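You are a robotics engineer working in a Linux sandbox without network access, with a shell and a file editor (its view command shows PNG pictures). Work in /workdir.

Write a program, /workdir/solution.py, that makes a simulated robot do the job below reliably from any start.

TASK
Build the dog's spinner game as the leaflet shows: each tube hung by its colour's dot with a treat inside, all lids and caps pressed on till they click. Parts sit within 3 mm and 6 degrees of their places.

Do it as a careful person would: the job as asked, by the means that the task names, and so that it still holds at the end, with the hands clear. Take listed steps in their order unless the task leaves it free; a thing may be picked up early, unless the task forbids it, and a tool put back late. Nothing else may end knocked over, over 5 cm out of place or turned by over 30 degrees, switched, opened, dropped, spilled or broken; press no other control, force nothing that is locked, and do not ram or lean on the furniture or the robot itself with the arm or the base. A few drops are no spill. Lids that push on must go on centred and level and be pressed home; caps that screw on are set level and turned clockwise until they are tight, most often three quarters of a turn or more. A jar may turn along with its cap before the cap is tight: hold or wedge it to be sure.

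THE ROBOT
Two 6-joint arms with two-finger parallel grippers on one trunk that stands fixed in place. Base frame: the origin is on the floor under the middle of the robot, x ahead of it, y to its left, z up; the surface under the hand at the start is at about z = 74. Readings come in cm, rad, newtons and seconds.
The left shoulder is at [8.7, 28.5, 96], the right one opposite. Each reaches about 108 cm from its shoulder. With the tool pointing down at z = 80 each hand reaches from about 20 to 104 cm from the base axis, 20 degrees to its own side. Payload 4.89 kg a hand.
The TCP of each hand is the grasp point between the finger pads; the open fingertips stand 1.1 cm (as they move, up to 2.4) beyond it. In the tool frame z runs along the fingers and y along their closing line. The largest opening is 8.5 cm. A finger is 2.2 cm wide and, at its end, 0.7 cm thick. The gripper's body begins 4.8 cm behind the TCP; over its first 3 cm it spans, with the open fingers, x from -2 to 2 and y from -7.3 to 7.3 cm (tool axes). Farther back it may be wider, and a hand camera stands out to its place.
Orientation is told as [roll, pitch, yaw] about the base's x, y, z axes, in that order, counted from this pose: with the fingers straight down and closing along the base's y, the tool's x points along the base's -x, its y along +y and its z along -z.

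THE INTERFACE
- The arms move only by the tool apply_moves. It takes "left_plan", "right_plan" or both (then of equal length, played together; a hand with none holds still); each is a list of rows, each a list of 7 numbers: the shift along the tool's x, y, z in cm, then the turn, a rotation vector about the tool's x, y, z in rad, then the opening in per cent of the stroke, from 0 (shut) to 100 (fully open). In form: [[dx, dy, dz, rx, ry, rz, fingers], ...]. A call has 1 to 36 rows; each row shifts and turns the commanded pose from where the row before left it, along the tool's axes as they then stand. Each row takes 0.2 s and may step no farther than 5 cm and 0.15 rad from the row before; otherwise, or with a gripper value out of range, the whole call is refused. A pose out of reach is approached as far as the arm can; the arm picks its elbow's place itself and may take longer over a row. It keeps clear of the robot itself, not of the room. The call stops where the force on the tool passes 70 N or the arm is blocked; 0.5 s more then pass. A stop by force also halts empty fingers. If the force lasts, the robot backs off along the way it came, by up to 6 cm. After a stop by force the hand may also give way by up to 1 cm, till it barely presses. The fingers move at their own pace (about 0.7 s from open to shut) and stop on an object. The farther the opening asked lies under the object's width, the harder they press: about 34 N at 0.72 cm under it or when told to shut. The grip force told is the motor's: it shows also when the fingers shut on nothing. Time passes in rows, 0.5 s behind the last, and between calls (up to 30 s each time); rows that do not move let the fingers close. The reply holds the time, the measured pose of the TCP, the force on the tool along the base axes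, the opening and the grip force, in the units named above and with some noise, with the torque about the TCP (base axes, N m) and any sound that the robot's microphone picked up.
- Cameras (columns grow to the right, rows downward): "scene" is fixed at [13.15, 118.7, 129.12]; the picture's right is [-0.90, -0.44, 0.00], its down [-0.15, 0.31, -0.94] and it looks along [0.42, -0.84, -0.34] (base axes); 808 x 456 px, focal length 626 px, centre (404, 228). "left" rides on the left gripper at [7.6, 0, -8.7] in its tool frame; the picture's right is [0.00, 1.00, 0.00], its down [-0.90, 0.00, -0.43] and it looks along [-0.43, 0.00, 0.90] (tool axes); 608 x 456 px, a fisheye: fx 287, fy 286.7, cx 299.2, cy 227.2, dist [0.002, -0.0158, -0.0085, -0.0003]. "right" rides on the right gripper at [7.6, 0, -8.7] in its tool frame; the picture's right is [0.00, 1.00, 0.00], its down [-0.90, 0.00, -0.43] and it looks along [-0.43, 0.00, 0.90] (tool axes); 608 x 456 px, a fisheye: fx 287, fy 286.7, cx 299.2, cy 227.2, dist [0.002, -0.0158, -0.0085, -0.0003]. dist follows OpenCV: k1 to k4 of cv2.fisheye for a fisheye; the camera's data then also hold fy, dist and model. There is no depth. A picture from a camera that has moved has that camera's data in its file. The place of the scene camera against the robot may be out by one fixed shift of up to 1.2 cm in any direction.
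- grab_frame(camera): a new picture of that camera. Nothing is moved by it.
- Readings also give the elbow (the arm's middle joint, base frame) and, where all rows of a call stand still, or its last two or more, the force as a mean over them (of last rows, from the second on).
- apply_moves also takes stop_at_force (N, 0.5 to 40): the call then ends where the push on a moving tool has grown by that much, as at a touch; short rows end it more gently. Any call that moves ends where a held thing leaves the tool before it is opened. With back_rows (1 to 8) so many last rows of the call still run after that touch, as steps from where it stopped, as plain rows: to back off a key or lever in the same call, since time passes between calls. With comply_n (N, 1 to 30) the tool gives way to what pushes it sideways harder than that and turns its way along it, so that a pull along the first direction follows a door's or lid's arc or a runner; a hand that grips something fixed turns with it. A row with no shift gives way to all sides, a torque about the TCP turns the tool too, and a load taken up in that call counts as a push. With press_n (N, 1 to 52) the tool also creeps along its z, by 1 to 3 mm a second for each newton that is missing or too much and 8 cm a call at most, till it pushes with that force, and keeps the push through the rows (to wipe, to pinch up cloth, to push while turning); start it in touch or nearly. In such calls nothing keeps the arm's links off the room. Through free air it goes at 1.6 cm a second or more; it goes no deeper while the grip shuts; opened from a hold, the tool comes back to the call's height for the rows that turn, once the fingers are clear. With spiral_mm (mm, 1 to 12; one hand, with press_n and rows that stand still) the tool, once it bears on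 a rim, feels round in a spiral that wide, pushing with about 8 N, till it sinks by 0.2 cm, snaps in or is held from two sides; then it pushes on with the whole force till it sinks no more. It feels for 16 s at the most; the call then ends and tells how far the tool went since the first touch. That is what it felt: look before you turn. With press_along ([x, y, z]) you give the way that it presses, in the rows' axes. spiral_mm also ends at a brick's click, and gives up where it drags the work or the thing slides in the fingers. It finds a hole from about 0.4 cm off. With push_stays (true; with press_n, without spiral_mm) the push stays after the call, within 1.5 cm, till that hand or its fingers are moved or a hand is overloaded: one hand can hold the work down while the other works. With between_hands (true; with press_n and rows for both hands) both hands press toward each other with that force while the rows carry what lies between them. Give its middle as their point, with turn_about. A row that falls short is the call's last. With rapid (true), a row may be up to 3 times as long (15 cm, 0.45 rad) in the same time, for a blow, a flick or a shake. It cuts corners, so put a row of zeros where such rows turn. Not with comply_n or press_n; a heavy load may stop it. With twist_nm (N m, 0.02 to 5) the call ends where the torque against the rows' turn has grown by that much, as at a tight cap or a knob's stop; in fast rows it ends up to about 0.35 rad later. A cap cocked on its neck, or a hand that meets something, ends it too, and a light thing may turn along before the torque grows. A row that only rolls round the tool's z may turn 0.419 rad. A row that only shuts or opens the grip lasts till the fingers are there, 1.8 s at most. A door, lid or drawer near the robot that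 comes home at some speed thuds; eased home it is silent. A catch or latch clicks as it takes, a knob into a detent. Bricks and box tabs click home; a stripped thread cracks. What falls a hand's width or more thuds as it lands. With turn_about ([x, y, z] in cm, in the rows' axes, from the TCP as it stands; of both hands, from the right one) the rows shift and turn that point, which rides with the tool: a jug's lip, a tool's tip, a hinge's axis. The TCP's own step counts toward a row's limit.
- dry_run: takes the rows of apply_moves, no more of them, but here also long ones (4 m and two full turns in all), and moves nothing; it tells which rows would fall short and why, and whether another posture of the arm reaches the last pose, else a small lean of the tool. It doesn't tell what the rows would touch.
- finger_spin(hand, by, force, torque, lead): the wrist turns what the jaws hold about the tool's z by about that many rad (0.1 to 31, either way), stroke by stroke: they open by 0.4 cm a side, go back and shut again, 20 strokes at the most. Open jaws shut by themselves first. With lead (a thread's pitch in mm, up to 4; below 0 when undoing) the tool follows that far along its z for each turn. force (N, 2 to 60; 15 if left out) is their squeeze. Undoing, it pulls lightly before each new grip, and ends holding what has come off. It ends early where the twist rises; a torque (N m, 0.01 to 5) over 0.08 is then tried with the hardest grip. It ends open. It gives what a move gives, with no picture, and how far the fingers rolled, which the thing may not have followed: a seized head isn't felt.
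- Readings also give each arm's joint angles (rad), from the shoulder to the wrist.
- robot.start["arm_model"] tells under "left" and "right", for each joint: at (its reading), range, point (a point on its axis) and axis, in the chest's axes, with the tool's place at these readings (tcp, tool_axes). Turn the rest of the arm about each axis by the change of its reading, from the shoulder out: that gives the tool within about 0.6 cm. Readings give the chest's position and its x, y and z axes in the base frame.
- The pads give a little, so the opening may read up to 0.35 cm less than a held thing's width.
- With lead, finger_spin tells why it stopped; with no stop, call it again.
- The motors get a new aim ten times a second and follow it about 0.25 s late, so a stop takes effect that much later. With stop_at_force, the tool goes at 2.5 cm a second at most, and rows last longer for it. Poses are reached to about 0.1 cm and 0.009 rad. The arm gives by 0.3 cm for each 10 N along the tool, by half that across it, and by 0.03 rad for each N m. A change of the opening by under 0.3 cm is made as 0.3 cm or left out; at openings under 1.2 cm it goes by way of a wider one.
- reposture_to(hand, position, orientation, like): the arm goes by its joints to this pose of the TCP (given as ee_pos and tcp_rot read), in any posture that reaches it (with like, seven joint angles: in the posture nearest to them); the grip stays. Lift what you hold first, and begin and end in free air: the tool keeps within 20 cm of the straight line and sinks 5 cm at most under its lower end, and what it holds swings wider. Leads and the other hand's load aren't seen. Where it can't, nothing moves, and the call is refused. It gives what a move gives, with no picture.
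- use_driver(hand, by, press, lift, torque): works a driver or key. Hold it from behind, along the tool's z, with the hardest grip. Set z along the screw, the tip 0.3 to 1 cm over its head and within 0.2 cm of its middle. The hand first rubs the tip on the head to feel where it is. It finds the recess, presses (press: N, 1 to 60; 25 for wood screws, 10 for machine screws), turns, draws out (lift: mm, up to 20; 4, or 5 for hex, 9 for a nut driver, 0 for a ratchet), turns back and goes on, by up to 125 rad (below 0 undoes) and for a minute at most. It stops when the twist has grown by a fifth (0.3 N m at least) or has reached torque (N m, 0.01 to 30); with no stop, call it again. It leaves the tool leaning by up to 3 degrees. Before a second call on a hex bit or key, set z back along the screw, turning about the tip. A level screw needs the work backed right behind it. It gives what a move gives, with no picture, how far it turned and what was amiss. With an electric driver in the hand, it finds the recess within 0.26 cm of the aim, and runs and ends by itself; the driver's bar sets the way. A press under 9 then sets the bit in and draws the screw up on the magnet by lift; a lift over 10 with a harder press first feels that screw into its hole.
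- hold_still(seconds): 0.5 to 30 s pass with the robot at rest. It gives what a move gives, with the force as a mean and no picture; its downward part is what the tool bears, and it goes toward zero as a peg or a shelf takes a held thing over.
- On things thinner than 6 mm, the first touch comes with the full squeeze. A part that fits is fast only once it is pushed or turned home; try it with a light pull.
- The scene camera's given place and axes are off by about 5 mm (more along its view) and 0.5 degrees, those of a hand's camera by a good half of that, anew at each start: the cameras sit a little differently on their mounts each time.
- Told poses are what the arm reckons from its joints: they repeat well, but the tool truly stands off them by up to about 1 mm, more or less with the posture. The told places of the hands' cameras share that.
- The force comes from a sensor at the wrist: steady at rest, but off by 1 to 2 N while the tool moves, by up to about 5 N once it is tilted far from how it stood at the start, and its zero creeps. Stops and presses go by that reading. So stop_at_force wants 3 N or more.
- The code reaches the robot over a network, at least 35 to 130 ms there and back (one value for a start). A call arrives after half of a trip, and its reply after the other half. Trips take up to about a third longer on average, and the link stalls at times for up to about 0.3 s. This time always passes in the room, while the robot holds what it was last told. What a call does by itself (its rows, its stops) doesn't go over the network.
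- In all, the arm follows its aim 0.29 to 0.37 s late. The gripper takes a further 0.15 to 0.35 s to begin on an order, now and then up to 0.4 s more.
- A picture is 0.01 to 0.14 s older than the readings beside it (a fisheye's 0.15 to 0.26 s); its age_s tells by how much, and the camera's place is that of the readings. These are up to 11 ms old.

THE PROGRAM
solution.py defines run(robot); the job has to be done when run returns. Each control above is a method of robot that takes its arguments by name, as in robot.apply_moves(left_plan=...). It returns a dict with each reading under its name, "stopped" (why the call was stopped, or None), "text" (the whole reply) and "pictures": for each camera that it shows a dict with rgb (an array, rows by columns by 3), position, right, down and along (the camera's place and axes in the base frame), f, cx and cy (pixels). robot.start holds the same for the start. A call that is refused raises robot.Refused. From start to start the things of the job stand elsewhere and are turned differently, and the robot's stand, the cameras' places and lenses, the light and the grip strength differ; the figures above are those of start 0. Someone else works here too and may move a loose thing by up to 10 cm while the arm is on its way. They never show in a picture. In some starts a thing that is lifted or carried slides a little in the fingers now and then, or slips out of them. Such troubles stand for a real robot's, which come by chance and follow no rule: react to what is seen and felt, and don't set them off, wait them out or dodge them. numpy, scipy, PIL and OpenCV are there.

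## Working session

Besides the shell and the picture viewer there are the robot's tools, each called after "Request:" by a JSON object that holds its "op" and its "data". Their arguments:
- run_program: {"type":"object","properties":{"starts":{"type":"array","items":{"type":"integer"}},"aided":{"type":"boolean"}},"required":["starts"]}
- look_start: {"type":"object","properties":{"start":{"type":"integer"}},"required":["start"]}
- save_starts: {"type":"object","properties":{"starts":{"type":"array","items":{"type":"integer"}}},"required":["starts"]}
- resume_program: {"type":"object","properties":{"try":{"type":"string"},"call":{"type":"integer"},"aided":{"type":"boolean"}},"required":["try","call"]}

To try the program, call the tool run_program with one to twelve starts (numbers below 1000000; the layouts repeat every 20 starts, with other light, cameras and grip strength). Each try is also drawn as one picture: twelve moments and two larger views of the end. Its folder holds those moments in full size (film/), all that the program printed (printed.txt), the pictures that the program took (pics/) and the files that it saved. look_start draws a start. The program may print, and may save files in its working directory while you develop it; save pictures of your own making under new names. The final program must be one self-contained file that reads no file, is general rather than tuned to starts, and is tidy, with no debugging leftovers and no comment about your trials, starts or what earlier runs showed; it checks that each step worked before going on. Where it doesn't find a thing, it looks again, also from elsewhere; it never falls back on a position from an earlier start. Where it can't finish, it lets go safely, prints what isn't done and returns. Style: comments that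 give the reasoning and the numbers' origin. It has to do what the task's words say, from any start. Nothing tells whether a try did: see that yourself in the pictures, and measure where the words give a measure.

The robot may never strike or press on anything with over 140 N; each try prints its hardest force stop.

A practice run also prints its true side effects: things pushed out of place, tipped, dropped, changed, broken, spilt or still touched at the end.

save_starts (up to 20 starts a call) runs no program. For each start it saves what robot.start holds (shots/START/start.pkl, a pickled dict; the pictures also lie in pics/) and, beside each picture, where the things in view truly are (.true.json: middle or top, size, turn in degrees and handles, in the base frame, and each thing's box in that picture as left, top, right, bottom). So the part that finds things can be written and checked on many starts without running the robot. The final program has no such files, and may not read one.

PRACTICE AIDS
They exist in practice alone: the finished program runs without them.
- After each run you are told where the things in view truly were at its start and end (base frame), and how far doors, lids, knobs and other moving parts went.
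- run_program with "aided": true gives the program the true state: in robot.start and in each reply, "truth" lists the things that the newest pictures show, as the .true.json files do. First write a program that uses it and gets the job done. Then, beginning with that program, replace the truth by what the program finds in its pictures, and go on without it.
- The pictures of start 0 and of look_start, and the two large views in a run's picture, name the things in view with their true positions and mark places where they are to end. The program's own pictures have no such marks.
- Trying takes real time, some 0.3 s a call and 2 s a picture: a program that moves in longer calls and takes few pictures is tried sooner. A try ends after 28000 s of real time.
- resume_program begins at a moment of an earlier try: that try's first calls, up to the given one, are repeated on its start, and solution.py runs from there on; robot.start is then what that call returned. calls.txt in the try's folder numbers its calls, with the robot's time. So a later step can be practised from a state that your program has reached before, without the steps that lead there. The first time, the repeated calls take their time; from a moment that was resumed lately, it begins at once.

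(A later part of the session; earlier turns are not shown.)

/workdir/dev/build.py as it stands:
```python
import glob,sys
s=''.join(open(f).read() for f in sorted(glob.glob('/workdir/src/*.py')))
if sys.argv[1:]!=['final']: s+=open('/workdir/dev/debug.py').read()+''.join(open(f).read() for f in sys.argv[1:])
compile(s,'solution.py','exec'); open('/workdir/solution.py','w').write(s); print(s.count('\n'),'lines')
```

```bash
cd /workdir && cat src/h_job.py
```

```text
# ---------------------------------------------------------------------------- the job

SURVEY_HEIGHT = 31.0  # over the table: the fingertips pass 3 cm over the card stands
TOUCH = 4.0  # stop_at_force wants 3 N or more
STIFFNESS = 17.0  # N for each cm that the aim lies beyond a touch: the arm and the pads give
# How far over its seat a part first meets its mate: the slot's depth, the hubs' way down the posts, the skirt.
ENTRY = {'post': BOARD_TOP - SLOT_FLOOR, 'tube': 2.5, 'treat': 0, 'lid': SKIRT, 'cap': SKIRT}
SEATED = 0.45  # a part that stops nearer than this to its seat has gone in: the least entry is 1 cm
LID_TURN = 13 * DEG  # a lid sits without strain when its corners lie about midway between the tube's
LID_TILT = 15 * DEG
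PATIENCE = 6  # setbacks in a row, with no part gained, after which the job is given up


class Job:
    def __init__(self, robot):
        self.robot = robot
        self.arms = [Arm(robot, 'right'), Arm(robot, 'left')]
        self.scene = Scene()
        self.planner = Planner(self.scene, self.arms)
        self.calibrated = False
        self.doubted = []  # neighbours that seemed moved once; the survey that followed settled that

    # ---- moving about

    def parking(self, arm):
        return tool_pose((48, 48 * arm.side, self.scene.table + SURVEY_HEIGHT), 0)

    def travel(self, arm, goal, opening=None):
        """Straight up, over everything to the goal and straight down to it. The other arm makes way."""
        for other in self.arms:
            if other is not arm and np.linalg.norm(other.aim[:3, 3] - self.parking(other)[:3, 3]) > 3:
                self.route(other, self.parking(other))
        self.route(arm, goal, opening)

    def route(self, arm, goal, opening=None):
        room, carried, widest = self.scene.room(arm.load), arm.carried(), max(arm.opening(), opening or 0)
        start, end = self.scene.aloft(arm.aim, carried), self.scene.aloft(goal, carried)

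        def freedom(T):
            return min(room.clearance(np.vstack([arm.body(T, widest), carry(T, carried)])), 3) * (arm.slack(T) > -0.5)

        best = None
        # Where the hand would swing into a stand or out of reach, it turns nearer to the robot.
        for back, up in itertools.product((0, 8, 16, 24), (0, 3, 7)):
            turns = [pose((-back, 0, up)) @ T for T in (start, end)] if back or up else []
            corners = [start] + turns + [end]
            # What leant on a stand starts out in touch with it; the way straight back from there is free.
            judged = corners[1:] if back and not freedom(start) else corners
            worth = min(freedom(T) for a, b in zip(judged, judged[1:]) for T in arm.between(a, b, 2.0))
            if best is None or worth > best[0]:
                best = worth, corners
            if worth == 3:
                break
        if not best[0]:
            raise Setback(f'the {arm.name} arm has no free way')
        if start[2, 3] > arm.aim[2, 3] + 0.5:
            arm.go(start)
        arm.go(*best[1][1:], *([goal] if end[2, 3] > goal[2, 3] else []), opening=opening)

    # ---- looking over the table

    def sweep(self, shift, yaw):
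        """Each camera takes six pictures of its half; the farthest row leans to see the stands."""
        views = []
        for arm in self.arms:
            for x, y, lean in ((48, 42, 0), (64, 42, 0), (78, 42, 12), (78, 13, 12), (64, 13, 0), (48, 13, 0)):
                at = (x - shift, (y + shift) * arm.side, self.scene.table + SURVEY_HEIGHT)
                self.travel(arm, tool_pose(at, yaw * arm.side, lean * DEG), STROKE)
                views.append(arm.look())
            if arm.cast is None:
                arm.cast = table_tint(views[-6:], self.scene.table)
        return views

    def close_views(self, point):
        """Up to three pictures of a point from just over the parts, each from another side."""
        arm, views, room = self.arms[int(point[1] > 0)], [], self.scene.room()
        for yaws in ((-70, -45), (0, -20, 20), (70, 45)):
            poses = [self.scene.aloft(tool_pose(point + (2 - lean / 2) * heading(yaw * DEG), yaw * DEG, lean * DEG))
                     for lean in (0, 20) for yaw in yaws]
            poses = [T for T in poses if self.planner.strain(arm, T, room, STROKE) < CRAMPED[1]]
            if poses:
                self.travel(arm, poses[0], STROKE)
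                views.append(arm.look())
        return views

    def calibrate_cameras(self):
        """Four close views of the board, turned and leant, show where each camera really sits."""
        scene, heights = self.scene, []
        for arm in self.arms[::-1]:
            views = []
            x, y = min(scene.board[0, 3] - 2, 76), scene.board[1, 3] + 3 * arm.side
            for back, yaw, lean in ((0, -75, 0), (0, 75, 0), (2, 0, -15), (2, 0, 28)):
                self.travel(arm, tool_pose((x - back, y, scene.table + 17), yaw * DEG, lean * DEG))
                views.append(arm.look())
            scene.board[2, 3] = TABLE  # a camera that sits off along its view has misjudged this height
            for _ in range(3):
                scene.board, support = calibrate(arm, views, scene.board, ())
            if not support > FOUND:
                arm.mount = np.zeros(6)
                raise Setback('the board was not where it had been seen')
            heights.append(scene.board[2, 3])
        scene.table, self.calibrated = np.mean(heights), True

    def look_over_table(self):
        """Finds the board and the parts. While some are missing, it looks closer and from elsewhere."""
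        scene = self.scene
        views = self.sweep(0, 0)
        scene.find_board(Survey(views, scene.table))
        if not self.calibrated:
            self.calibrate_cameras()
        survey, inspected, swept_twice = Survey(views, scene.table), [], False
        scene.confirm_parts(survey)
        hints = scene.find_parts(survey, bool(scene.parts), inspected)  # at first all stand as they were laid out
        for _ in range(4):
            if not scene.missing() or swept_twice and not hints:
                break
            if hints:
                inspected += hints[:4]
                views = views + [view for point in hints[:4] for view in self.close_views(point)]
            else:
                views, swept_twice = views + self.sweep(8, 50 * DEG), True
            hints = scene.find_parts(Survey(views, scene.table), True, inspected)

    # ---- taking a part

    def pick(self, grip):
        scene, arm, part = self.scene, grip.arm, grip.part
        approach, turn = inverse(part.pose) @ grip.tool, 0 if part.round else 0.1

        def aimed():
            return levelled(part.pose @ approach)

        self.travel(arm, scene.aloft(grip.tool), grip.opening)
        view = arm.look()
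        if not scene.measure(part, view, (0.6, 0.6, 0, 0, 0, turn)):
            raise Setback(f'the {part.kind} is not where it was')
        # Something that stood within 16 cm may have been moved under the hand.
        for other in scene.loose():
            if other not in [part] + self.doubted and np.linalg.norm((other.pose - part.pose)[:2, 3]) < 16:
                if scene.has_gone(other, view):
                    self.doubted.append(other)
                    raise Setback(f'a {other.kind} has been moved')
        # Beside a fallen part the fingertips may come down on what it lies on; they are deep enough by then.
        met = arm.move(scene.aloft(aimed()), aimed(), touch=TOUCH + 1)
        if met and (part.upright or (arm.measured() - aimed())[2, 3] > 1.5):
            raise Setback(f'the fingers met something on the way to the {part.kind}')
        if not scene.measure(part, arm.look(), (0.3, 0.3, 0.05, 0, 0, turn / 2)):
            raise Setback(f'the {part.kind} is not between the fingers')
        miss = inverse(arm.measured()) @ aimed()
        if np.linalg.norm(miss[:2, 3]) > 0.15 or abs(miss[1, 0]) > 0.03:
            arm.move(aimed(), touch=TOUCH + 1)
        if part.kind == 'treat':
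            self.close_softly(arm, grip.width)
        elif part.kind == 'lid' and part.upright:
            self.close_on_flats(arm, part, grip.opening)
        else:
            arm.move(opening=0)
        arm.take(part)
        if abs(arm.opening() - grip.width) > 0.45:
            raise Setback(f'the fingers have not closed on the {part.kind}')
        self.check_load(arm, arm.look(), play=0.1)

    @staticmethod
    def close_softly(arm, width):
        """A treat dents from 7 N on, so the opening is narrowed by half millimetres until it is just
        held. The jaws make no step under 3 mm: each comes from a wider opening."""
        for under in np.arange(0.08, 0.4, 0.05):
            arm.move(opening=width - under + 0.45)
            arm.move(opening=width - under)
            if arm.squeeze() > 1.3:
                break

    @staticmethod
    def close_on_flats(arm, lid, opening):
        """Finds the lid's flats by feel and grips it on two of them; its pose then tells its turn.

        It is 1.7 mm narrower across flats than across corners. Three grips a third of a facet
        apart give both its width and where the flats lie; the next ones make sure.
        """
        start, flats = arm.aim, np.linspace(-FACET / 2, FACET / 2, 61)
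        turns, widths = [0.0, FACET / 3, -FACET / 3], []
        for k in range(7):
            if k:
                arm.move(opening=opening)
                arm.move(spun(start, turns[k], lid.middle()))
            arm.move(opening=0)
            widths.append(arm.opening())
            if k < 2:
                continue
            shares = np.cos(FACET / 2 - abs(wrap(np.subtract.outer(flats, turns), FACET)))
            if k == 2:
                across_corners = min(widths / shares, key=np.std).mean()
            if widths[-1] < across_corners * np.cos(FACET / 2) + 0.03:
                break
            recent = 0.3 ** np.arange(k, -1, -1)  # a grip may have turned the lid
            turns.append(flats[((widths - across_corners * shares) ** 2 @ recent).argmin()])
        lid.pose = level(lid.pose[:3, 3], yaw_of(arm.measured()[:3, 1]) + FACET / 2)

    def check_load(self, arm, view, play=0.02):
        """Makes sure that the part is in the fingers, and measures how it sits there: within `play`
        of where it was, unless it has slid."""
        part = arm.load
        if not arm.holds():
            raise Setback(f'the {part.kind} has slipped out of the fingers')
        part.pose = view.tool @ arm.load_pose
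        about, others = view.tool @ pose((0, 0, 1)), self.scene.things(part)  # where the pads bear
        T, support = fit(part.shape, part.pose, [view], (play, play, 0, 0, 0, 0), others, about)
        # Between the pads a part can slide along the tool's x and z and turn about its y. So free a
        # fit errs along the line of sight, the more the smaller the part, and is held back there.
        spread = (0.8, 0.15, 0.8, 0, 0.15 * (part.kind != 'treat'), 0.1 * (part.kind == 'tube'))
        slid, better = fit(part.shape, part.pose, [view], spread, others, about, 7 if part.kind in ('cap', 'treat') else 3)
        if better > np.nan_to_num(support) + 0.12:
            T, support = slid, better
        # The fingers hide much of the outline and glare can wash it out. The last measure then stands.
        if support > 0.8 * FOUND:
            part.pose, arm.load_pose = T, inverse(view.tool) @ T

    def lower(self, arm, goal):
        """Carries the load over the goal and lowers it until it stands. A treat is too soft to be felt landing."""
        T = arm.tool_for(goal)
        self.travel(arm, self.scene.aloft(T, arm.carried()))
        arm.move(raised(T, 0 if arm.load.kind == 'treat' else -0.6), touch=TOUCH)

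    def set_down(self, arm, goal):
        """Puts the load on the table."""
        self.travel(arm, self.scene.aloft(arm.tool_for(goal), arm.carried()))
        self.check_load(arm, arm.look())
        self.lower(arm, goal)
        if not arm.holds():
            raise Setback(f'the {arm.load.kind} has slipped out of the fingers')
        part = arm.release()
        part.pose = pose((*part.middle()[:2], self.scene.table)) @ part.rest_nearest(part.pose)

    # ---- putting it in its place

    def lookout(self, arm, T, mouth):
        """A pose over T from which the camera sees the rim of a tube's mouth past the load."""
        poses = [pose(ahead * heading(yaw_and_lean(T)[0])) @ raised(T, 3) for ahead in (0, 2, 4, 6)]
        for tried in poses:
            to_load = inverse(tried @ arm.load_pose)
            if arm.slack(tried) < 0:
                break
            T = tried
            if arm.load.shape.hides(carry(to_load, circle(2.1, 0, 12) + mouth), carry(to_load @ T, CAMERA), 0.1).mean() < 0.3:
                break
        return T

    def install(self, plan):
        scene, arm, part, place = self.scene, plan.grip.arm, plan.grip.part, plan.place
        kind, tube = part.kind, scene.fitted('tube', place) if part.kind in ('treat', 'lid') else None
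        turn = yaw_of(plan.goal[:3, 0]) - yaw_of(scene.board[:3, 0])
        if kind == 'lid':
            turn = yaw_of((plan.tool @ arm.load_pose)[:3, 0]) - yaw_of(scene.board[:3, 0])
            turn -= wrap(turn - LID_TURN, FACET)

        def seat():
            """The tool's pose with the part in its place; a treat's is just over the tube's mouth."""
            goal = scene.home(kind, place) @ level((0, 0, 0), turn)
            if kind == 'treat':
                goal[:3, 3] = scene.mouth(place) - 0.15 * UP
            return arm.tool_for(goal)

        def look():
            view = arm.look()
            self.check_load(arm, view)
            scene.measure_board(view)
            return view

        def has_gone_in():
            if not arm.holds():
                raise Setback(f'the {kind} has slipped out of the fingers')
            return (arm.measured() - seat())[2, 3] < SEATED

        for aside in (0, 0, 0.15, -0.15):
            over = scene.aloft(seat(), arm.carried())
            self.travel(arm, self.lookout(arm, over, scene.mouth(place)) if tube else over)
            view = look()
            if tube and not scene.measure_swing(tube, view) and scene.has_gone(tube, view):
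                scene.forget(tube)
                raise Setback('a tube no longer hangs in its place')
            # A cap passes the lids with 2 mm to spare. Where a part has met something, it next goes a little aside.
            way = pose(aside * scene.board[:3, 0]) @ seat()
            if arm.move(scene.aloft(way, arm.carried()), raised(way, ENTRY[kind] + 1), touch=TOUCH + 1):
                continue
            look()
            if kind == 'treat':
                arm.move(seat(), touch=TOUCH)
            elif kind == 'lid':
                self.hook_on(arm, seat(), scene.mouth(place))
            else:
                arm.move(raised(seat(), ENTRY[kind] + 0.6), raised(seat(), -0.5), touch=TOUCH)
                if not has_gone_in():
                    arm.feel_in()
            if has_gone_in():
                break
        else:
            raise Setback(f'the {kind} does not go in')
        part.clicked = kind in ('lid', 'cap') and self.press(arm, 30)  # what the grip's friction bears
        arm.release()
        part.place, part.pose = place, scene.home(kind, place) @ level((0, 0, 0), turn)
        if kind == 'lid':
            tube.pose = scene.home('tube', place)

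    def hook_on(self, arm, seat, mouth):
        """Puts a lid on as a hand would: tilted, one edge of its skirt first. With only 1 mm of play it
        would land on the rim; so that edge goes down well outside the tube, draws it into the
        skirt's round, and the lid is then tipped level over it."""
        middle = (seat @ arm.load_pose)[:3, 3]
        room = self.scene.room(arm.load)

        def held(low_side, tilt, height, outside):
            edge = mouth + (2.1 + outside) * low_side + height * UP
            return pose(edge, tilt * np.cross(UP, low_side)) @ pose(-middle - SKIRT_RADIUS * low_side) @ seat

        def awkward(low_side):
            T = held(low_side, LID_TILT, 0.8, 0.6)
            return self.planner.strain(arm, T, room, arm.opening()) + abs(yaw_and_lean(T)[1])

        forward = heading(yaw_and_lean(seat)[0])
        low_side = min(-forward, forward, key=awkward)
        depth = -0.42 * SKIRT  # deep enough to catch, and clear of the lid's top
        for way in ((LID_TILT, 0.8, 0.6), (LID_TILT, depth, 0.6), (LID_TILT, depth, -0.1),
                    (LID_TILT / 2, depth, -0.1), (0, depth, -0.05)):
            if arm.move(held(low_side, *way), step=0.3, touch=TOUCH):
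                arm.move(raised(arm.aim, 1.5))
                return
        arm.move(raised(seat, -0.5), step=0.3, touch=TOUCH)

    @staticmethod
    def press(arm, most):
        """Pushes straight down from a touch, harder step by step, until it clicks or `most` N are reached."""
        start, zero, clicked = arm.aim, arm.force()[2] - 2, 'snap' in arm.heard
        depth = 0.0
        while not clicked and depth < most / STIFFNESS + 0.3 and arm.force()[2] - zero < most:
            depth += 0.4
            arm.move(raised(start, -depth), step=0.2)
            clicked = 'snap' in arm.heard
        # The arm springs back by what the force had bent it; the fingers open only once it has.
        arm.move(raised(arm.aim, max(0, arm.force()[2] - zero - 2) / STIFFNESS))
        return clicked

    def press_home(self, part):
        """Presses a lid or cap with the fingertips, which bear more than the grip's friction."""
        scene, opening = self.scene, 2.8  # the tips stand on a lid's ring, to both sides of the pins
        top = carry(part.pose, (0, 0, part.shape.high[2]))
        room, options = scene.room(part, *scene.mates(part.kind, part.place)), []
        for arm, half_turn, lean in itertools.product(self.arms, (0, np.pi), (0, 8 * DEG, -8 * DEG)):
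            T = tool_pose(top, yaw_of(scene.board[:3, 0]) + half_turn, lean) @ pose((0, 0, -fingertip(opening)))
            options.append((self.planner.strain(arm, T, room, opening) + 40 * abs(lean) - 0.01 * arm.side * top[1], arm, T))
        cost, arm, T = min(options, key=lambda option: option[0])
        if cost == np.inf:
            raise Setback(f'the {part.kind} is out of reach for a press')
        self.travel(arm, raised(scene.aloft(T), 2), opening)
        scene.measure_board(arm.look())
        T = pose(carry(part.pose, (0, 0, part.shape.high[2])) - top) @ T
        arm.move(raised(T, 1.0), raised(T, -0.6), touch=TOUCH)
        part.clicked = self.press(arm, 52)  # push fits take up to 45 N

    def confirm(self, arm, part):
        """Looks at a part that has just been fitted, with the camera straight over it."""
        yaw, lean = yaw_and_lean(arm.aim)
        T = self.scene.aloft(tool_pose(part.middle(), yaw, lean))
        over = pose((*(part.middle() - carry(T, CAMERA))[:2], 0)) @ T
        self.travel(arm, over if self.planner.strain(arm, over, self.scene.room(), arm.opening()) < np.inf else T)
        view = arm.look()
        self.scene.measure_board(view)
        if self.scene.has_gone(part, view):
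            self.scene.forget(part)
            raise Setback(f'the {part.kind} has not stayed in its place')

    # ---- the whole

    def free_hands(self):
        """Puts what a hand still holds back where it was taken, and lifts the hands."""
        for arm in self.arms:
            with contextlib.suppress(Setback):
                if arm.load and arm.holds():
                    self.lower(arm, arm.taken_from)
            if arm.load:
                arm.release().pose = arm.taken_from

    def step(self):
        plan = self.planner.next_plan()
        self.planner.failed.append(plan.grip)
        self.pick(plan.grip)
        arm, part = plan.grip.arm, plan.grip.part
        if plan.place is None:
            self.set_down(arm, plan.goal)
        else:
            self.install(plan)
            for _ in range(2):
                if part.kind in ('lid', 'cap') and not part.clicked:
                    self.press_home(part)
            if part.kind not in ('post', 'treat'):  # a post was felt home, and a tube's floor is too dark to see
                self.confirm(arm, part)
        self.planner.failed.pop()

    def build(self):
        for arm in self.arms:
            arm.move(raised(arm.aim, max(0, self.scene.table + SURVEY_HEIGHT - arm.aim[2, 3])))
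        setbacks = most_fitted = 0
        while setbacks < PATIENCE:
            try:
                self.look_over_table()
                for _ in range(40):  # 17 parts, and room for detours
                    if self.scene.stage() is None:
                        return
                    self.step()
                raise Setback('the detours lead nowhere')
            except (Setback, self.robot.Refused) as why:
                print('Looking again:', why)
                self.free_hands()
                fitted = sum(part.place is not None for part in self.scene.parts)
                setbacks, most_fitted = 1 if fitted > most_fitted else setbacks + 1, max(fitted, most_fitted)

    def finish(self):
        """Takes the hands away and tells what isn't done."""
        for arm in self.arms:
            with contextlib.suppress(Setback):
                self.route(arm, self.parking(arm))
        scene = self.scene
        undone = [f'{kind} {place + 1} is not in its place' for kind in STAGES for place in scene.open_places(kind)]
        undone += [f'{part.kind} {part.place + 1} has not clicked' for part in scene.parts
                   if part.kind in ('lid', 'cap') and part.place is not None and not part.clicked]
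        print('Not done: ' + '; '.join(undone) if undone else 'Done.')


def run(robot):
    job = Job(robot)
    job.build()
    job.finish()
```

```bash
cd /workdir && python3 dev/build.py final && cp -r src dev/src_v3
```

```text
1904 lines
```

Request:
{"op": "run_program", "data": {"starts": [60,61]}}

```text
start 60: the program ran to its end; ended at 752 s after 430 calls; force stops 0; side effects: none; picture: runs/036_start60/film.png
truly, at the start (base frame, cm): spinner board middle [72.8, 5.4, 75.3], turned -94.0 degrees; forked post middle [57.3, -16.5, 79.6], turned -88.0 degrees; forked post middle [80.1, -42.0, 79.6], turned -4.0 degrees; forked post middle [76.9, -30.9, 79.6], turned 133.0 degrees; forked post middle [57.2, -25.3, 79.6], turned -9.0 degrees; red tube middle [73.4, -21.1, 78.6], turned 23.0 degrees; treat ball middle [88.4, -0.9, 75.1], turned 159.0 degrees; yellow tube middle [86.0, -20.9, 78.6], turned 90.0 degrees; treat ball middle [54.1, 30.1, 75.1], turned -176.0 degrees; blue tube middle [63.7, -17.1, 78.6], turned 97.0 degrees; treat ball middle [59.8, 12.0, 75.1], turned -76.0 degrees; post cap middle [81.7, 32.5, 74.8], turned 71.0 degrees; post cap middle [83.6, 26.4, 74.8], turned -123.0 degrees; post cap middle [72.3, 25.5, 74.8], turned -76.0 degrees; post cap middle [64.4, 29.2, 74.8], turned -64.0 degrees; tube lid middle [61.3, 39.2, 74.7], turned -6.0 degrees
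truly, at the end (base frame, cm): spinner board middle [72.9, 5.4, 75.3], turned -94.0 degrees; forked post middle [73.7, 17.0, 80.6], turned -94.0 degrees; forked post middle [72.0, -6.4, 80.6], turned -94.0 degrees; forked post middle [73.2, 9.2, 80.6], turned 86.0 degrees; forked post middle [72.6, 1.4, 80.6], turned -94.0 degrees; red tube middle [73.5, 13.1, 83.0], turned 86.0 degrees; treat ball middle [72.4, -2.5, 79.9], turned 125.0 degrees; yellow tube middle [72.9, 5.4, 83.0], turned 86.0 degrees; blue tube middle [72.4, -2.6, 83.0], turned 86.0 degrees; post cap middle [73.2, 9.2, 86.0], turned 86.0 degrees; post cap middle [72.6, 1.4, 86.0], turned 86.0 degrees; post cap middle [72.0, -6.4, 86.0], turned 86.0 degrees; post cap middle [73.7, 17.0, 86.0], turned 86.0 degrees; tube lid middle [73.4, 13.1, 87.3], turned 68.0 degrees; tube lid middle [73.0, 5.4, 87.3], turned 159.0 degrees; tube lid middle [72.4, -2.6, 87.3], turned 69.0 degrees
Looking again: the cap is not between the fingers
Done.

start 61: the program ran to its end; ended at 897 s after 456 calls; force stops 0; side effects: none; picture: runs/036_start61/film.png
truly, at the start (base frame, cm): spinner board middle [70.2, -5.1, 75.3], turned -91.0 degrees; forked post middle [86.3, -42.2, 79.6], turned -162.0 degrees; forked post middle [51.6, -38.1, 79.6], turned -134.0 degrees; forked post middle [80.8, -23.0, 79.6], turned 10.0 degrees; forked post middle [67.6, -50.2, 79.6], turned 43.0 degrees; red tube middle [63.8, -30.6, 78.6], turned -93.0 degrees; treat ball middle [50.5, -24.3, 75.1], turned -176.0 degrees; yellow tube middle [71.3, -28.2, 78.6], turned -112.0 degrees; treat ball middle [85.0, -26.7, 75.1], turned -74.0 degrees; blue tube middle [56.2, -29.0, 78.6], turned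 -93.0 degrees; treat ball middle [56.4, -21.8, 75.1], turned -125.0 degrees; post cap middle [84.2, 7.7, 74.8], turned -27.0 degrees; post cap middle [72.2, 25.6, 74.8], turned -117.0 degrees; post cap middle [64.1, 16.2, 74.8], turned -83.0 degrees; post cap middle [51.3, 17.2, 74.8], turned -140.0 degrees; tube lid middle [51.7, 25.6, 74.7], turned 127.0 degrees
truly, at the end (base frame, cm): spinner board middle [70.1, -5.1, 75.3], turned -91.0 degrees; forked post middle [69.9, -16.8, 80.6], turned -91.0 degrees; forked post middle [70.3, 6.5, 80.6], turned -91.0 degrees; forked post middle [70.0, -9.1, 80.6], turned 89.0 degrees; forked post middle [70.2, -1.2, 80.6], turned 89.0 degrees; red tube middle [70.2, 2.7, 83.0], turned -91.0 degrees; yellow tube middle [70.1, -5.1, 83.0], turned -91.0 degrees; treat ball middle [69.8, -12.8, 79.9], turned -75.0 degrees; blue tube middle [69.9, -12.9, 83.0], turned -91.0 degrees; treat ball middle [69.9, -5.2, 79.9], turned -52.0 degrees; post cap middle [70.0, -9.1, 86.1], turned 88.0 degrees; post cap middle [70.3, 6.5, 86.0], turned -91.0 degrees; post cap middle [70.2, -1.2, 86.0], turned 89.0 degrees; post cap middle [69.9, -16.8, 86.0], turned -91.0 degrees; tube lid middle [70.0, -5.1, 87.3], turned 161.0 degrees; tube lid middle [69.9, -12.9, 87.3], turned -19.0 degrees
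Looking again: the tube does not go in
Done.
```

View /workdir/runs/036_start61/film.png

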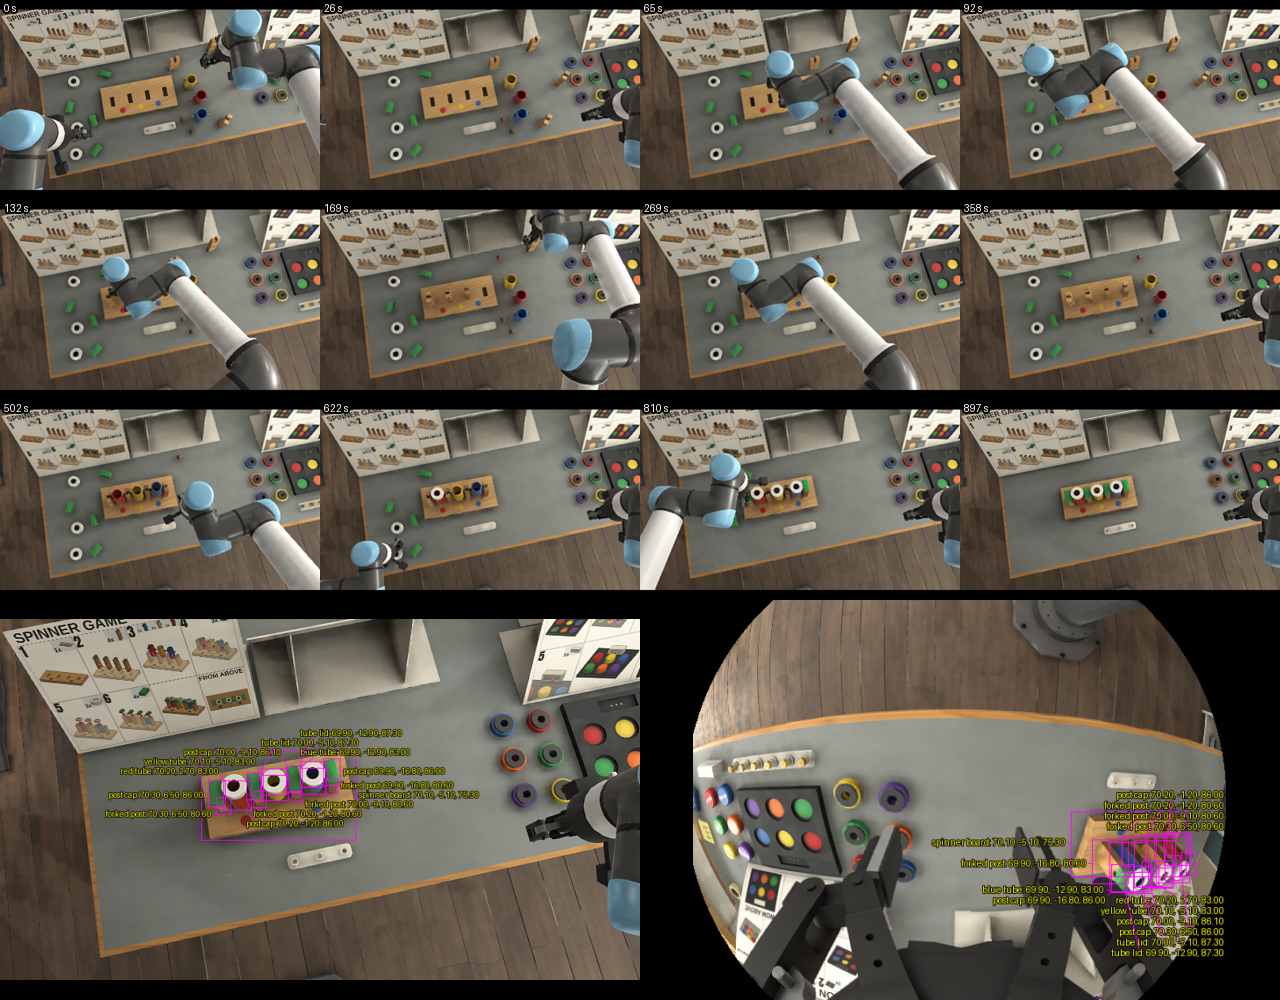

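```bash
cd /workdir && ls runs/036_start61 runs/036_start61/film && cat dev/debug.py dev/drop.py dev/att.py dev/fin.py
```

```text
runs/036_start61:
calls.txt
film
film.png
pics
printed.txt
solution.py

runs/036_start61/film:
00_0s.png
01_26s.png
02_65s.png
03_92s.png
04_132s.png
05_169s.png
06_269s.png
07_358s.png
08_502s.png
09_622s.png
10_810s.png
11_897s.png


# ======================= development hooks (not part of the final file)
import pickle, re, time, traceback
np.set_printoptions(precision=2, suppress=True, linewidth=200)
_LOG, _TR, _S = [], [], {'truth': None}
_NAMES = {'post': 'forked post', 'lid': 'tube lid', 'cap': 'post cap', 'treat': 'treat ball', 'tube': ' tube', 'board': 'spinner board'}
def _tr(*a): _TR.append(f'[{len(_LOG)}] ' + ' '.join(str(x) for x in a))
def _dump():
    pickle.dump(_LOG, open('calls.pkl', 'wb')); open('trace.txt', 'w').write('\n'.join(_TR) + '\n')
class _Logged:
    def __init__(s, r):
        s.r = r; s.start = r.start; s.Refused = r.Refused
        pickle.dump({k: v for k, v in r.start.items() if k != 'pictures'}, open('start0.pkl', 'wb'))
    def __getattr__(s, name):
        def call(**kw):
            r = getattr(s.r, name)(**kw); d = {k: v for k, v in r.items() if k not in ('pictures', 'text')}
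            if r.get('pictures'): d['pictures'] = {c: {k: v for k, v in p.items() if k != 'rgb'} for c, p in r['pictures'].items()}
            _LOG.append((name, kw, d)); _S['text'] = r.get('text')
            if name == 'grab_frame': _S['truth'] = r.get('truth')
            return r
        return call
def _err(kind, T):
    c = carry(T, SHAPES[kind].centre); s = f'at {c} tilt {np.degrees(angle_between(T[:3, 2], np.array([0, 0, 1.]))):.1f}'
    m = [t for t in _S['truth'] or [] if t['name'].endswith(_NAMES[kind]) and np.linalg.norm(c - t['centre']) < 2.5]
    if m:
        t = min(m, key=lambda t: np.linalg.norm(c - t['centre']))
        s += f" | err {c - t['centre']} tt {t['tilt']}" + ('' if kind == 'treat' else f" yaw {(np.degrees(np.arctan2(T[1, 0], T[0, 0])) - t['yaw'] + 90) % 180 - 90:.1f}")
    return s
def _wrap(cls, name, after=None, before=None):
    if not hasattr(cls, name): return
    f = getattr(cls, name); static = isinstance(cls.__dict__.get(name), staticmethod)
    def g(*a, **k):
        if before: before(*a, **k)
        r = f(*a, **k)
        if after: after(r, *a, **k)
        return r
    setattr(cls, name, staticmethod(g) if static else g)
_fit = fit
def fit(*a, **k):
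    r = _fit(*a, **k); _S['fit'] = r; _S.setdefault('sups', []).append(r[1]); _S.setdefault('fits', []).append((len(_LOG), a, k, r)) if _S.get('keep') else 0; return r
def _moved(r, arm, *goals, **k):
    m = arm.measured(); miss = inverse(goals[-1] if goals else arm.aim) @ m
    _LOG[-1][2]['aim'] = goals[-1] if goals else arm.aim
    if k.get('touch') or r or arm.heard or k.get('step', 4) < 1 or not goals:
        _tr('   move', arm.name[0], 'z', round(m[2, 3], 2), 'miss', miss[:3, 3], 'F', arm.force(), 'op', arm.opening(), arm.squeeze(), arm.heard, (r or '')[:75].replace('the force on the tool changed by', 'TOUCH') if r and 'changed by' not in r else 'TOUCH' if r else '')
_wrap(Arm, 'move', _moved)
_wrap(Arm, 'feel_in', lambda r, a: _tr('   SPIRAL', a.aim[:3, 3], a.heard, re.findall(r'first touch: (.*)', _S['text']), (a.readings['stopped'] or '')[30:90]))
_wrap(Scene, 'measure', lambda r, j, p, *a, **k: _tr('   measure', p.kind, round(float(_S['fit'][1]), 2), _err(p.kind, _S['fit'][0])))
_wrap(Scene, 'has_gone', lambda r, j, p, v: _S['fit'] and _tr('   gone?', p.kind, p.place, r, round(float(_S['fit'][1]), 2)), before=lambda *a: _S.update(fit=None))
_wrap(Scene, 'measure_board', lambda r, j, v: _tr('   board', round(float(_S['fit'][1]), 2), _err('board', j.board)))
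_wrap(Job, 'check_load', lambda r, j, arm, *a, **k: _tr('   load', carry(arm.load_pose, arm.load.shape.centre), np.degrees(arm.load_pose[:2, 2]), 'sup', np.array(_S['sups'][-2:]), _err(arm.load.kind, arm.load.pose)))
_wrap(Job, 'pick', before=lambda j, g: _tr('PICK', g.part.kind, g.arm.name, g.part.pose[:3, 3], 'up', round(g.part.pose[2, 2], 2), 'yaw/lean', np.degrees(yaw_and_lean(g.tool)).round(), 'w', round(g.width, 2), round(g.opening, 2), 'cost', round(g.cost, 1)))
_wrap(Job, 'install', before=lambda j, p: _tr('INSTALL', p.grip.part.kind, p.place), after=lambda r, *a: _dump())
_wrap(Job, 'set_down', before=lambda j, a, g, *r: _tr('SET DOWN', g[:3, 3], round(g[2, 2], 2)))
_wrap(Job, 'press_home', before=lambda j, *a: _tr('PRESS HOME'))
_wrap(Job, 'confirm', before=lambda j, a, p: _tr('CONFIRM', p.kind, p.place))
_wrap(Job, 'close_views', before=lambda j, p: _tr('CLOSE VIEWS', p))
_wrap(Survey, 'search', lambda r, s, k, c, pl, o, e: (e or r and r[0][1] < .6) and _tr('   search', k, [(carry(T, SHAPES[k].centre).round(1).tolist(), round(float(T[2, 2]), 1), round(float(g), 2)) for T, g in r[:4]]))
_wrap(Job, 'look_over_table', lambda r, j, *a: _tr('SURVEY table', round(j.scene.table, 2), 'wall', round(j.scene.wall, 1), [a.mount for a in j.arms], 'missing', j.scene.missing(), [(p.kind, p.pose[:2, 3].round().astype(int).tolist(), round(p.pose[2, 2])) for p in j.scene.loose()]))
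_wrap(Job, 'calibrate_cameras', lambda r, j: pickle.dump({a.name: (a.mount, a.cast) for a in j.arms}, open('mounts.pkl', 'wb')))
_sb = Setback.__init__
Setback.__init__ = lambda s, *a: (_tr('SETBACK', *a), _sb(s, *a))[1]
_run = run
def run(robot):
    t = time.process_time()
    try: _run(_Logged(robot))
    except Exception: _tr('CRASH', traceback.format_exc()); print(traceback.format_exc()[-400:])
    _tr('END cpu', round(time.process_time() - t)); _dump()


# ---- practice rig: lets go of parts in mid-air to exercise the recovery
_KINDS = ('post', 'tube')
_rng = np.random.default_rng()
_inst = Job.install
def _drop_install(j, plan):
    arm, part = plan.grip.arm, plan.grip.part
    if part.kind in _KINDS and not _S.get('dropped'):
        _S['dropped'] = True
        a, b = j.scene.aloft(arm.aim, arm.carried()), j.scene.aloft(plan.tool, arm.carried())
        share = _rng.uniform(0, 1)
        way = arm.between(a, b, 1.0); T = way[int(share * (len(way) - 1))]
        j.travel(arm, T)
        tilt = _rng.normal(0, 3.5 * DEG, 3) * [1, 1, 0]
        arm.move(arm.aim @ pose(turn=tilt))
        w = arm.opening(); arm.move(opening=w + 1.0); heard = arm.heard; arm.move(levelled(arm.aim), opening=0)
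        _tr('DROPPED', part.kind, 'share', round(float(share), 2), T[:3, 3], heard, [(t['name'][-8:], t['centre'], t['tilt']) for t in arm.readings.get('truth') or [] if t['tilt'] > 5 and 'treat' not in t['name']])
        raise Setback('test drop')
    _inst(j, plan); _S['dropped'] = False
Job.install = _drop_install
_stage = Scene.stage
Scene.stage = lambda s: (lambda k: k if k and STAGES.index(k) <= STAGES.index(_KINDS[-1]) or s.strays() else None)(_stage(s))
"""Attempts per install: spirals (s = failed, S = last) by kind."""
import sys,glob,re,collections
for pre in sys.argv[1:]:
  for f in sorted(glob.glob(f'/workdir/runs/{pre}*/trace.txt')):
    t=open(f).read(); out=[]
    for m in re.finditer(r'INSTALL (\w+) (\d)(.*?)(?=PICK|SETBACK|END|CONFIRM)',t,re.S):
        n=len(re.findall(r'   load',m[3]))//2; sp=m[3].count('SPIRAL')
        if n: out.append(m[1][:2]+m[2]+':'+str(n)+('s'*sp))
    print(f[14:25],' '.join(o for o in out if not o.endswith(':1')), '| of',len(out))
import sys,glob,pickle,numpy as np
for d in sorted(sum([glob.glob('/workdir/runs/'+a+'*') for a in sys.argv[1:]],[])):
    try: L=pickle.load(open(d+'/calls.pkl','rb'))
    except: continue
    hist={}
    for n,(name,kw,r) in enumerate(L,1):
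        for t in r.get('truth') or []:
            if t['name'].endswith(' tube') and t['centre'][2]>82.5 and t['centre'][2]<83.5:
                h=hist.setdefault(t['name'],[])
                if name=='grab_frame' and (not h or abs(h[-1][1]-t['tilt'])>1): h.append((n,t['tilt']))
    print(d[-11:],{k[:3]:v for k,v in hist.items()})
```

```bash
cd /workdir && cat dev/pics.py; head -c 1200 runs/036_start61/calls.txt; echo; grep -n "press_n" runs/036_start61/calls.txt | cut -c1-150; ls runs/036_start61/pics | wc -l
```

```text
"""Views of a clean (unlogged) run, from its pictures' json alone. python3 dev/pics.py RUN cols scale picnos"""
import sys,json,os
sys.path.insert(0,'/workdir/dev')
from load import *
class PicArm:
    def __init__(s,name): s.name=name; s.mount=np.zeros(6); s.cast=None; s.offsets=[]; s.T=None; s.op=STROKE
    def measured(s): return s.T.copy()
    def opening(s): return s.op
_C=np.column_stack([[0,1,0],unit(np.array([-.9027,0,-.4304])),unit(np.array([-.4304,0,.9027]))])
def picviews(run,calib=True):
    d=f'/workdir/runs/{run}/pics/'; arms={h:PicArm(h) for h in('left','right')}; V={}
    for f in sorted(glob.glob(d+'*.png'),key=lambda f:int(os.path.basename(f).split('_')[0])):
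        n,c=os.path.basename(f)[:-4].split('_'); n=int(n)
        if n==0 or c=='scene': continue
        p=json.load(open(f[:-4]+'.json')); p={k:np.array(v) if isinstance(v,list) else v for k,v in p.items()}; p['rgb']=cv2.imread(f)[:,:,::-1].copy()
        R=Rotation.from_matrix(np.column_stack([p['right'],p['down'],p['along']])@_C.T).as_matrix()
        T=np.eye(4); T[:3,:3]=R; T[:3,3]=p['position']-R@CAMERA; arms[c].T=T
        V[n]=View(p,arms[c]); V[n].n=n
    vs=list(V.values())
    arms['right'].cast=table_tint(vs[:6],74); arms['left'].cast=table_tint(vs[6:12],74)
    s=Scene()
    if calib:
        s.find_board(Survey(vs[:12],74)); hs=[]
        for a,w in((arms['left'],vs[12:16]),(arms['right'],vs[16:20])):
            s.board[2,3]=74
            for _ in range(3): s.board,sup=calibrate(a,w,s.board,())
            hs.append(s.board[2,3])
        s.table=np.mean(hs)
    return V,s
if __name__=='__main__':
    d=f'/workdir/runs/{sys.argv[1]}/pics/'; F={int(os.path.basename(f).split('_')[0]):f for f in glob.glob(d+'*.png')}; ims=[]
    for n in map(int,sys.argv[4:]):
        n=min(F,key=lambda k:abs(k-n)); im=cv2.imread(F[n]); cv2.putText(im,str(n),(4,20),0,.7,(0,255,255),2); ims.append(im)
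    montage(ims,int(sys.argv[2]),'/workdir/v/m.png',float(sys.argv[3]))
1 1.5 s apply_moves
2 2.9 s apply_moves
3 5.8 s apply_moves
4 8.2 s apply_moves
5 8.2 s grab_frame
6 10.2 s apply_moves
7 10.3 s grab_frame
8 12.2 s apply_moves
9 12.3 s grab_frame
10 15.1 s apply_moves
11 15.1 s grab_frame
12 17.1 s apply_moves
13 17.1 s grab_frame
14 19.1 s apply_moves
15 19.1 s grab_frame
16 22.1 s apply_moves
17 23.7 s apply_moves
18 23.7 s grab_frame
19 25.7 s apply_moves
20 25.7 s grab_frame
21 27.7 s apply_moves
22 27.8 s grab_frame
23 30.5 s apply_moves
24 30.6 s grab_frame
25 32.5 s apply_moves
26 32.6 s grab_frame
27 34.5 s apply_moves
28 34.6 s grab_frame
29 39.6 s apply_moves
30 39.6 s grab_frame
31 45.3 s apply_moves
32 45.4 s grab_frame
33 48.9 s apply_moves
34 49.0 s grab_frame
35 51.5 s apply_moves
36 51.6 s grab_frame
37 55.9 s apply_moves
38 59.4 s apply_moves
39 59.5 s grab_frame
40 65.0 s apply_moves
41 65.1 s grab_frame
42 68.6 s apply_moves
43 68.7 s grab_frame
44 71.2 s apply_moves
45 71.3 s grab_frame
46 80.5 s apply_moves
47 80.6 s grab_frame
48 84.1 s apply_moves
49 84.2 s grab_frame
50 85.9 s apply_moves
51 86.0 s grab_frame
52 88.1 s apply_moves
53 91.8 s apply_moves
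54 91.9 s grab_frame
55 96.9 s apply_moves
56 96.9 s grab_frame
57 99.2
282
```

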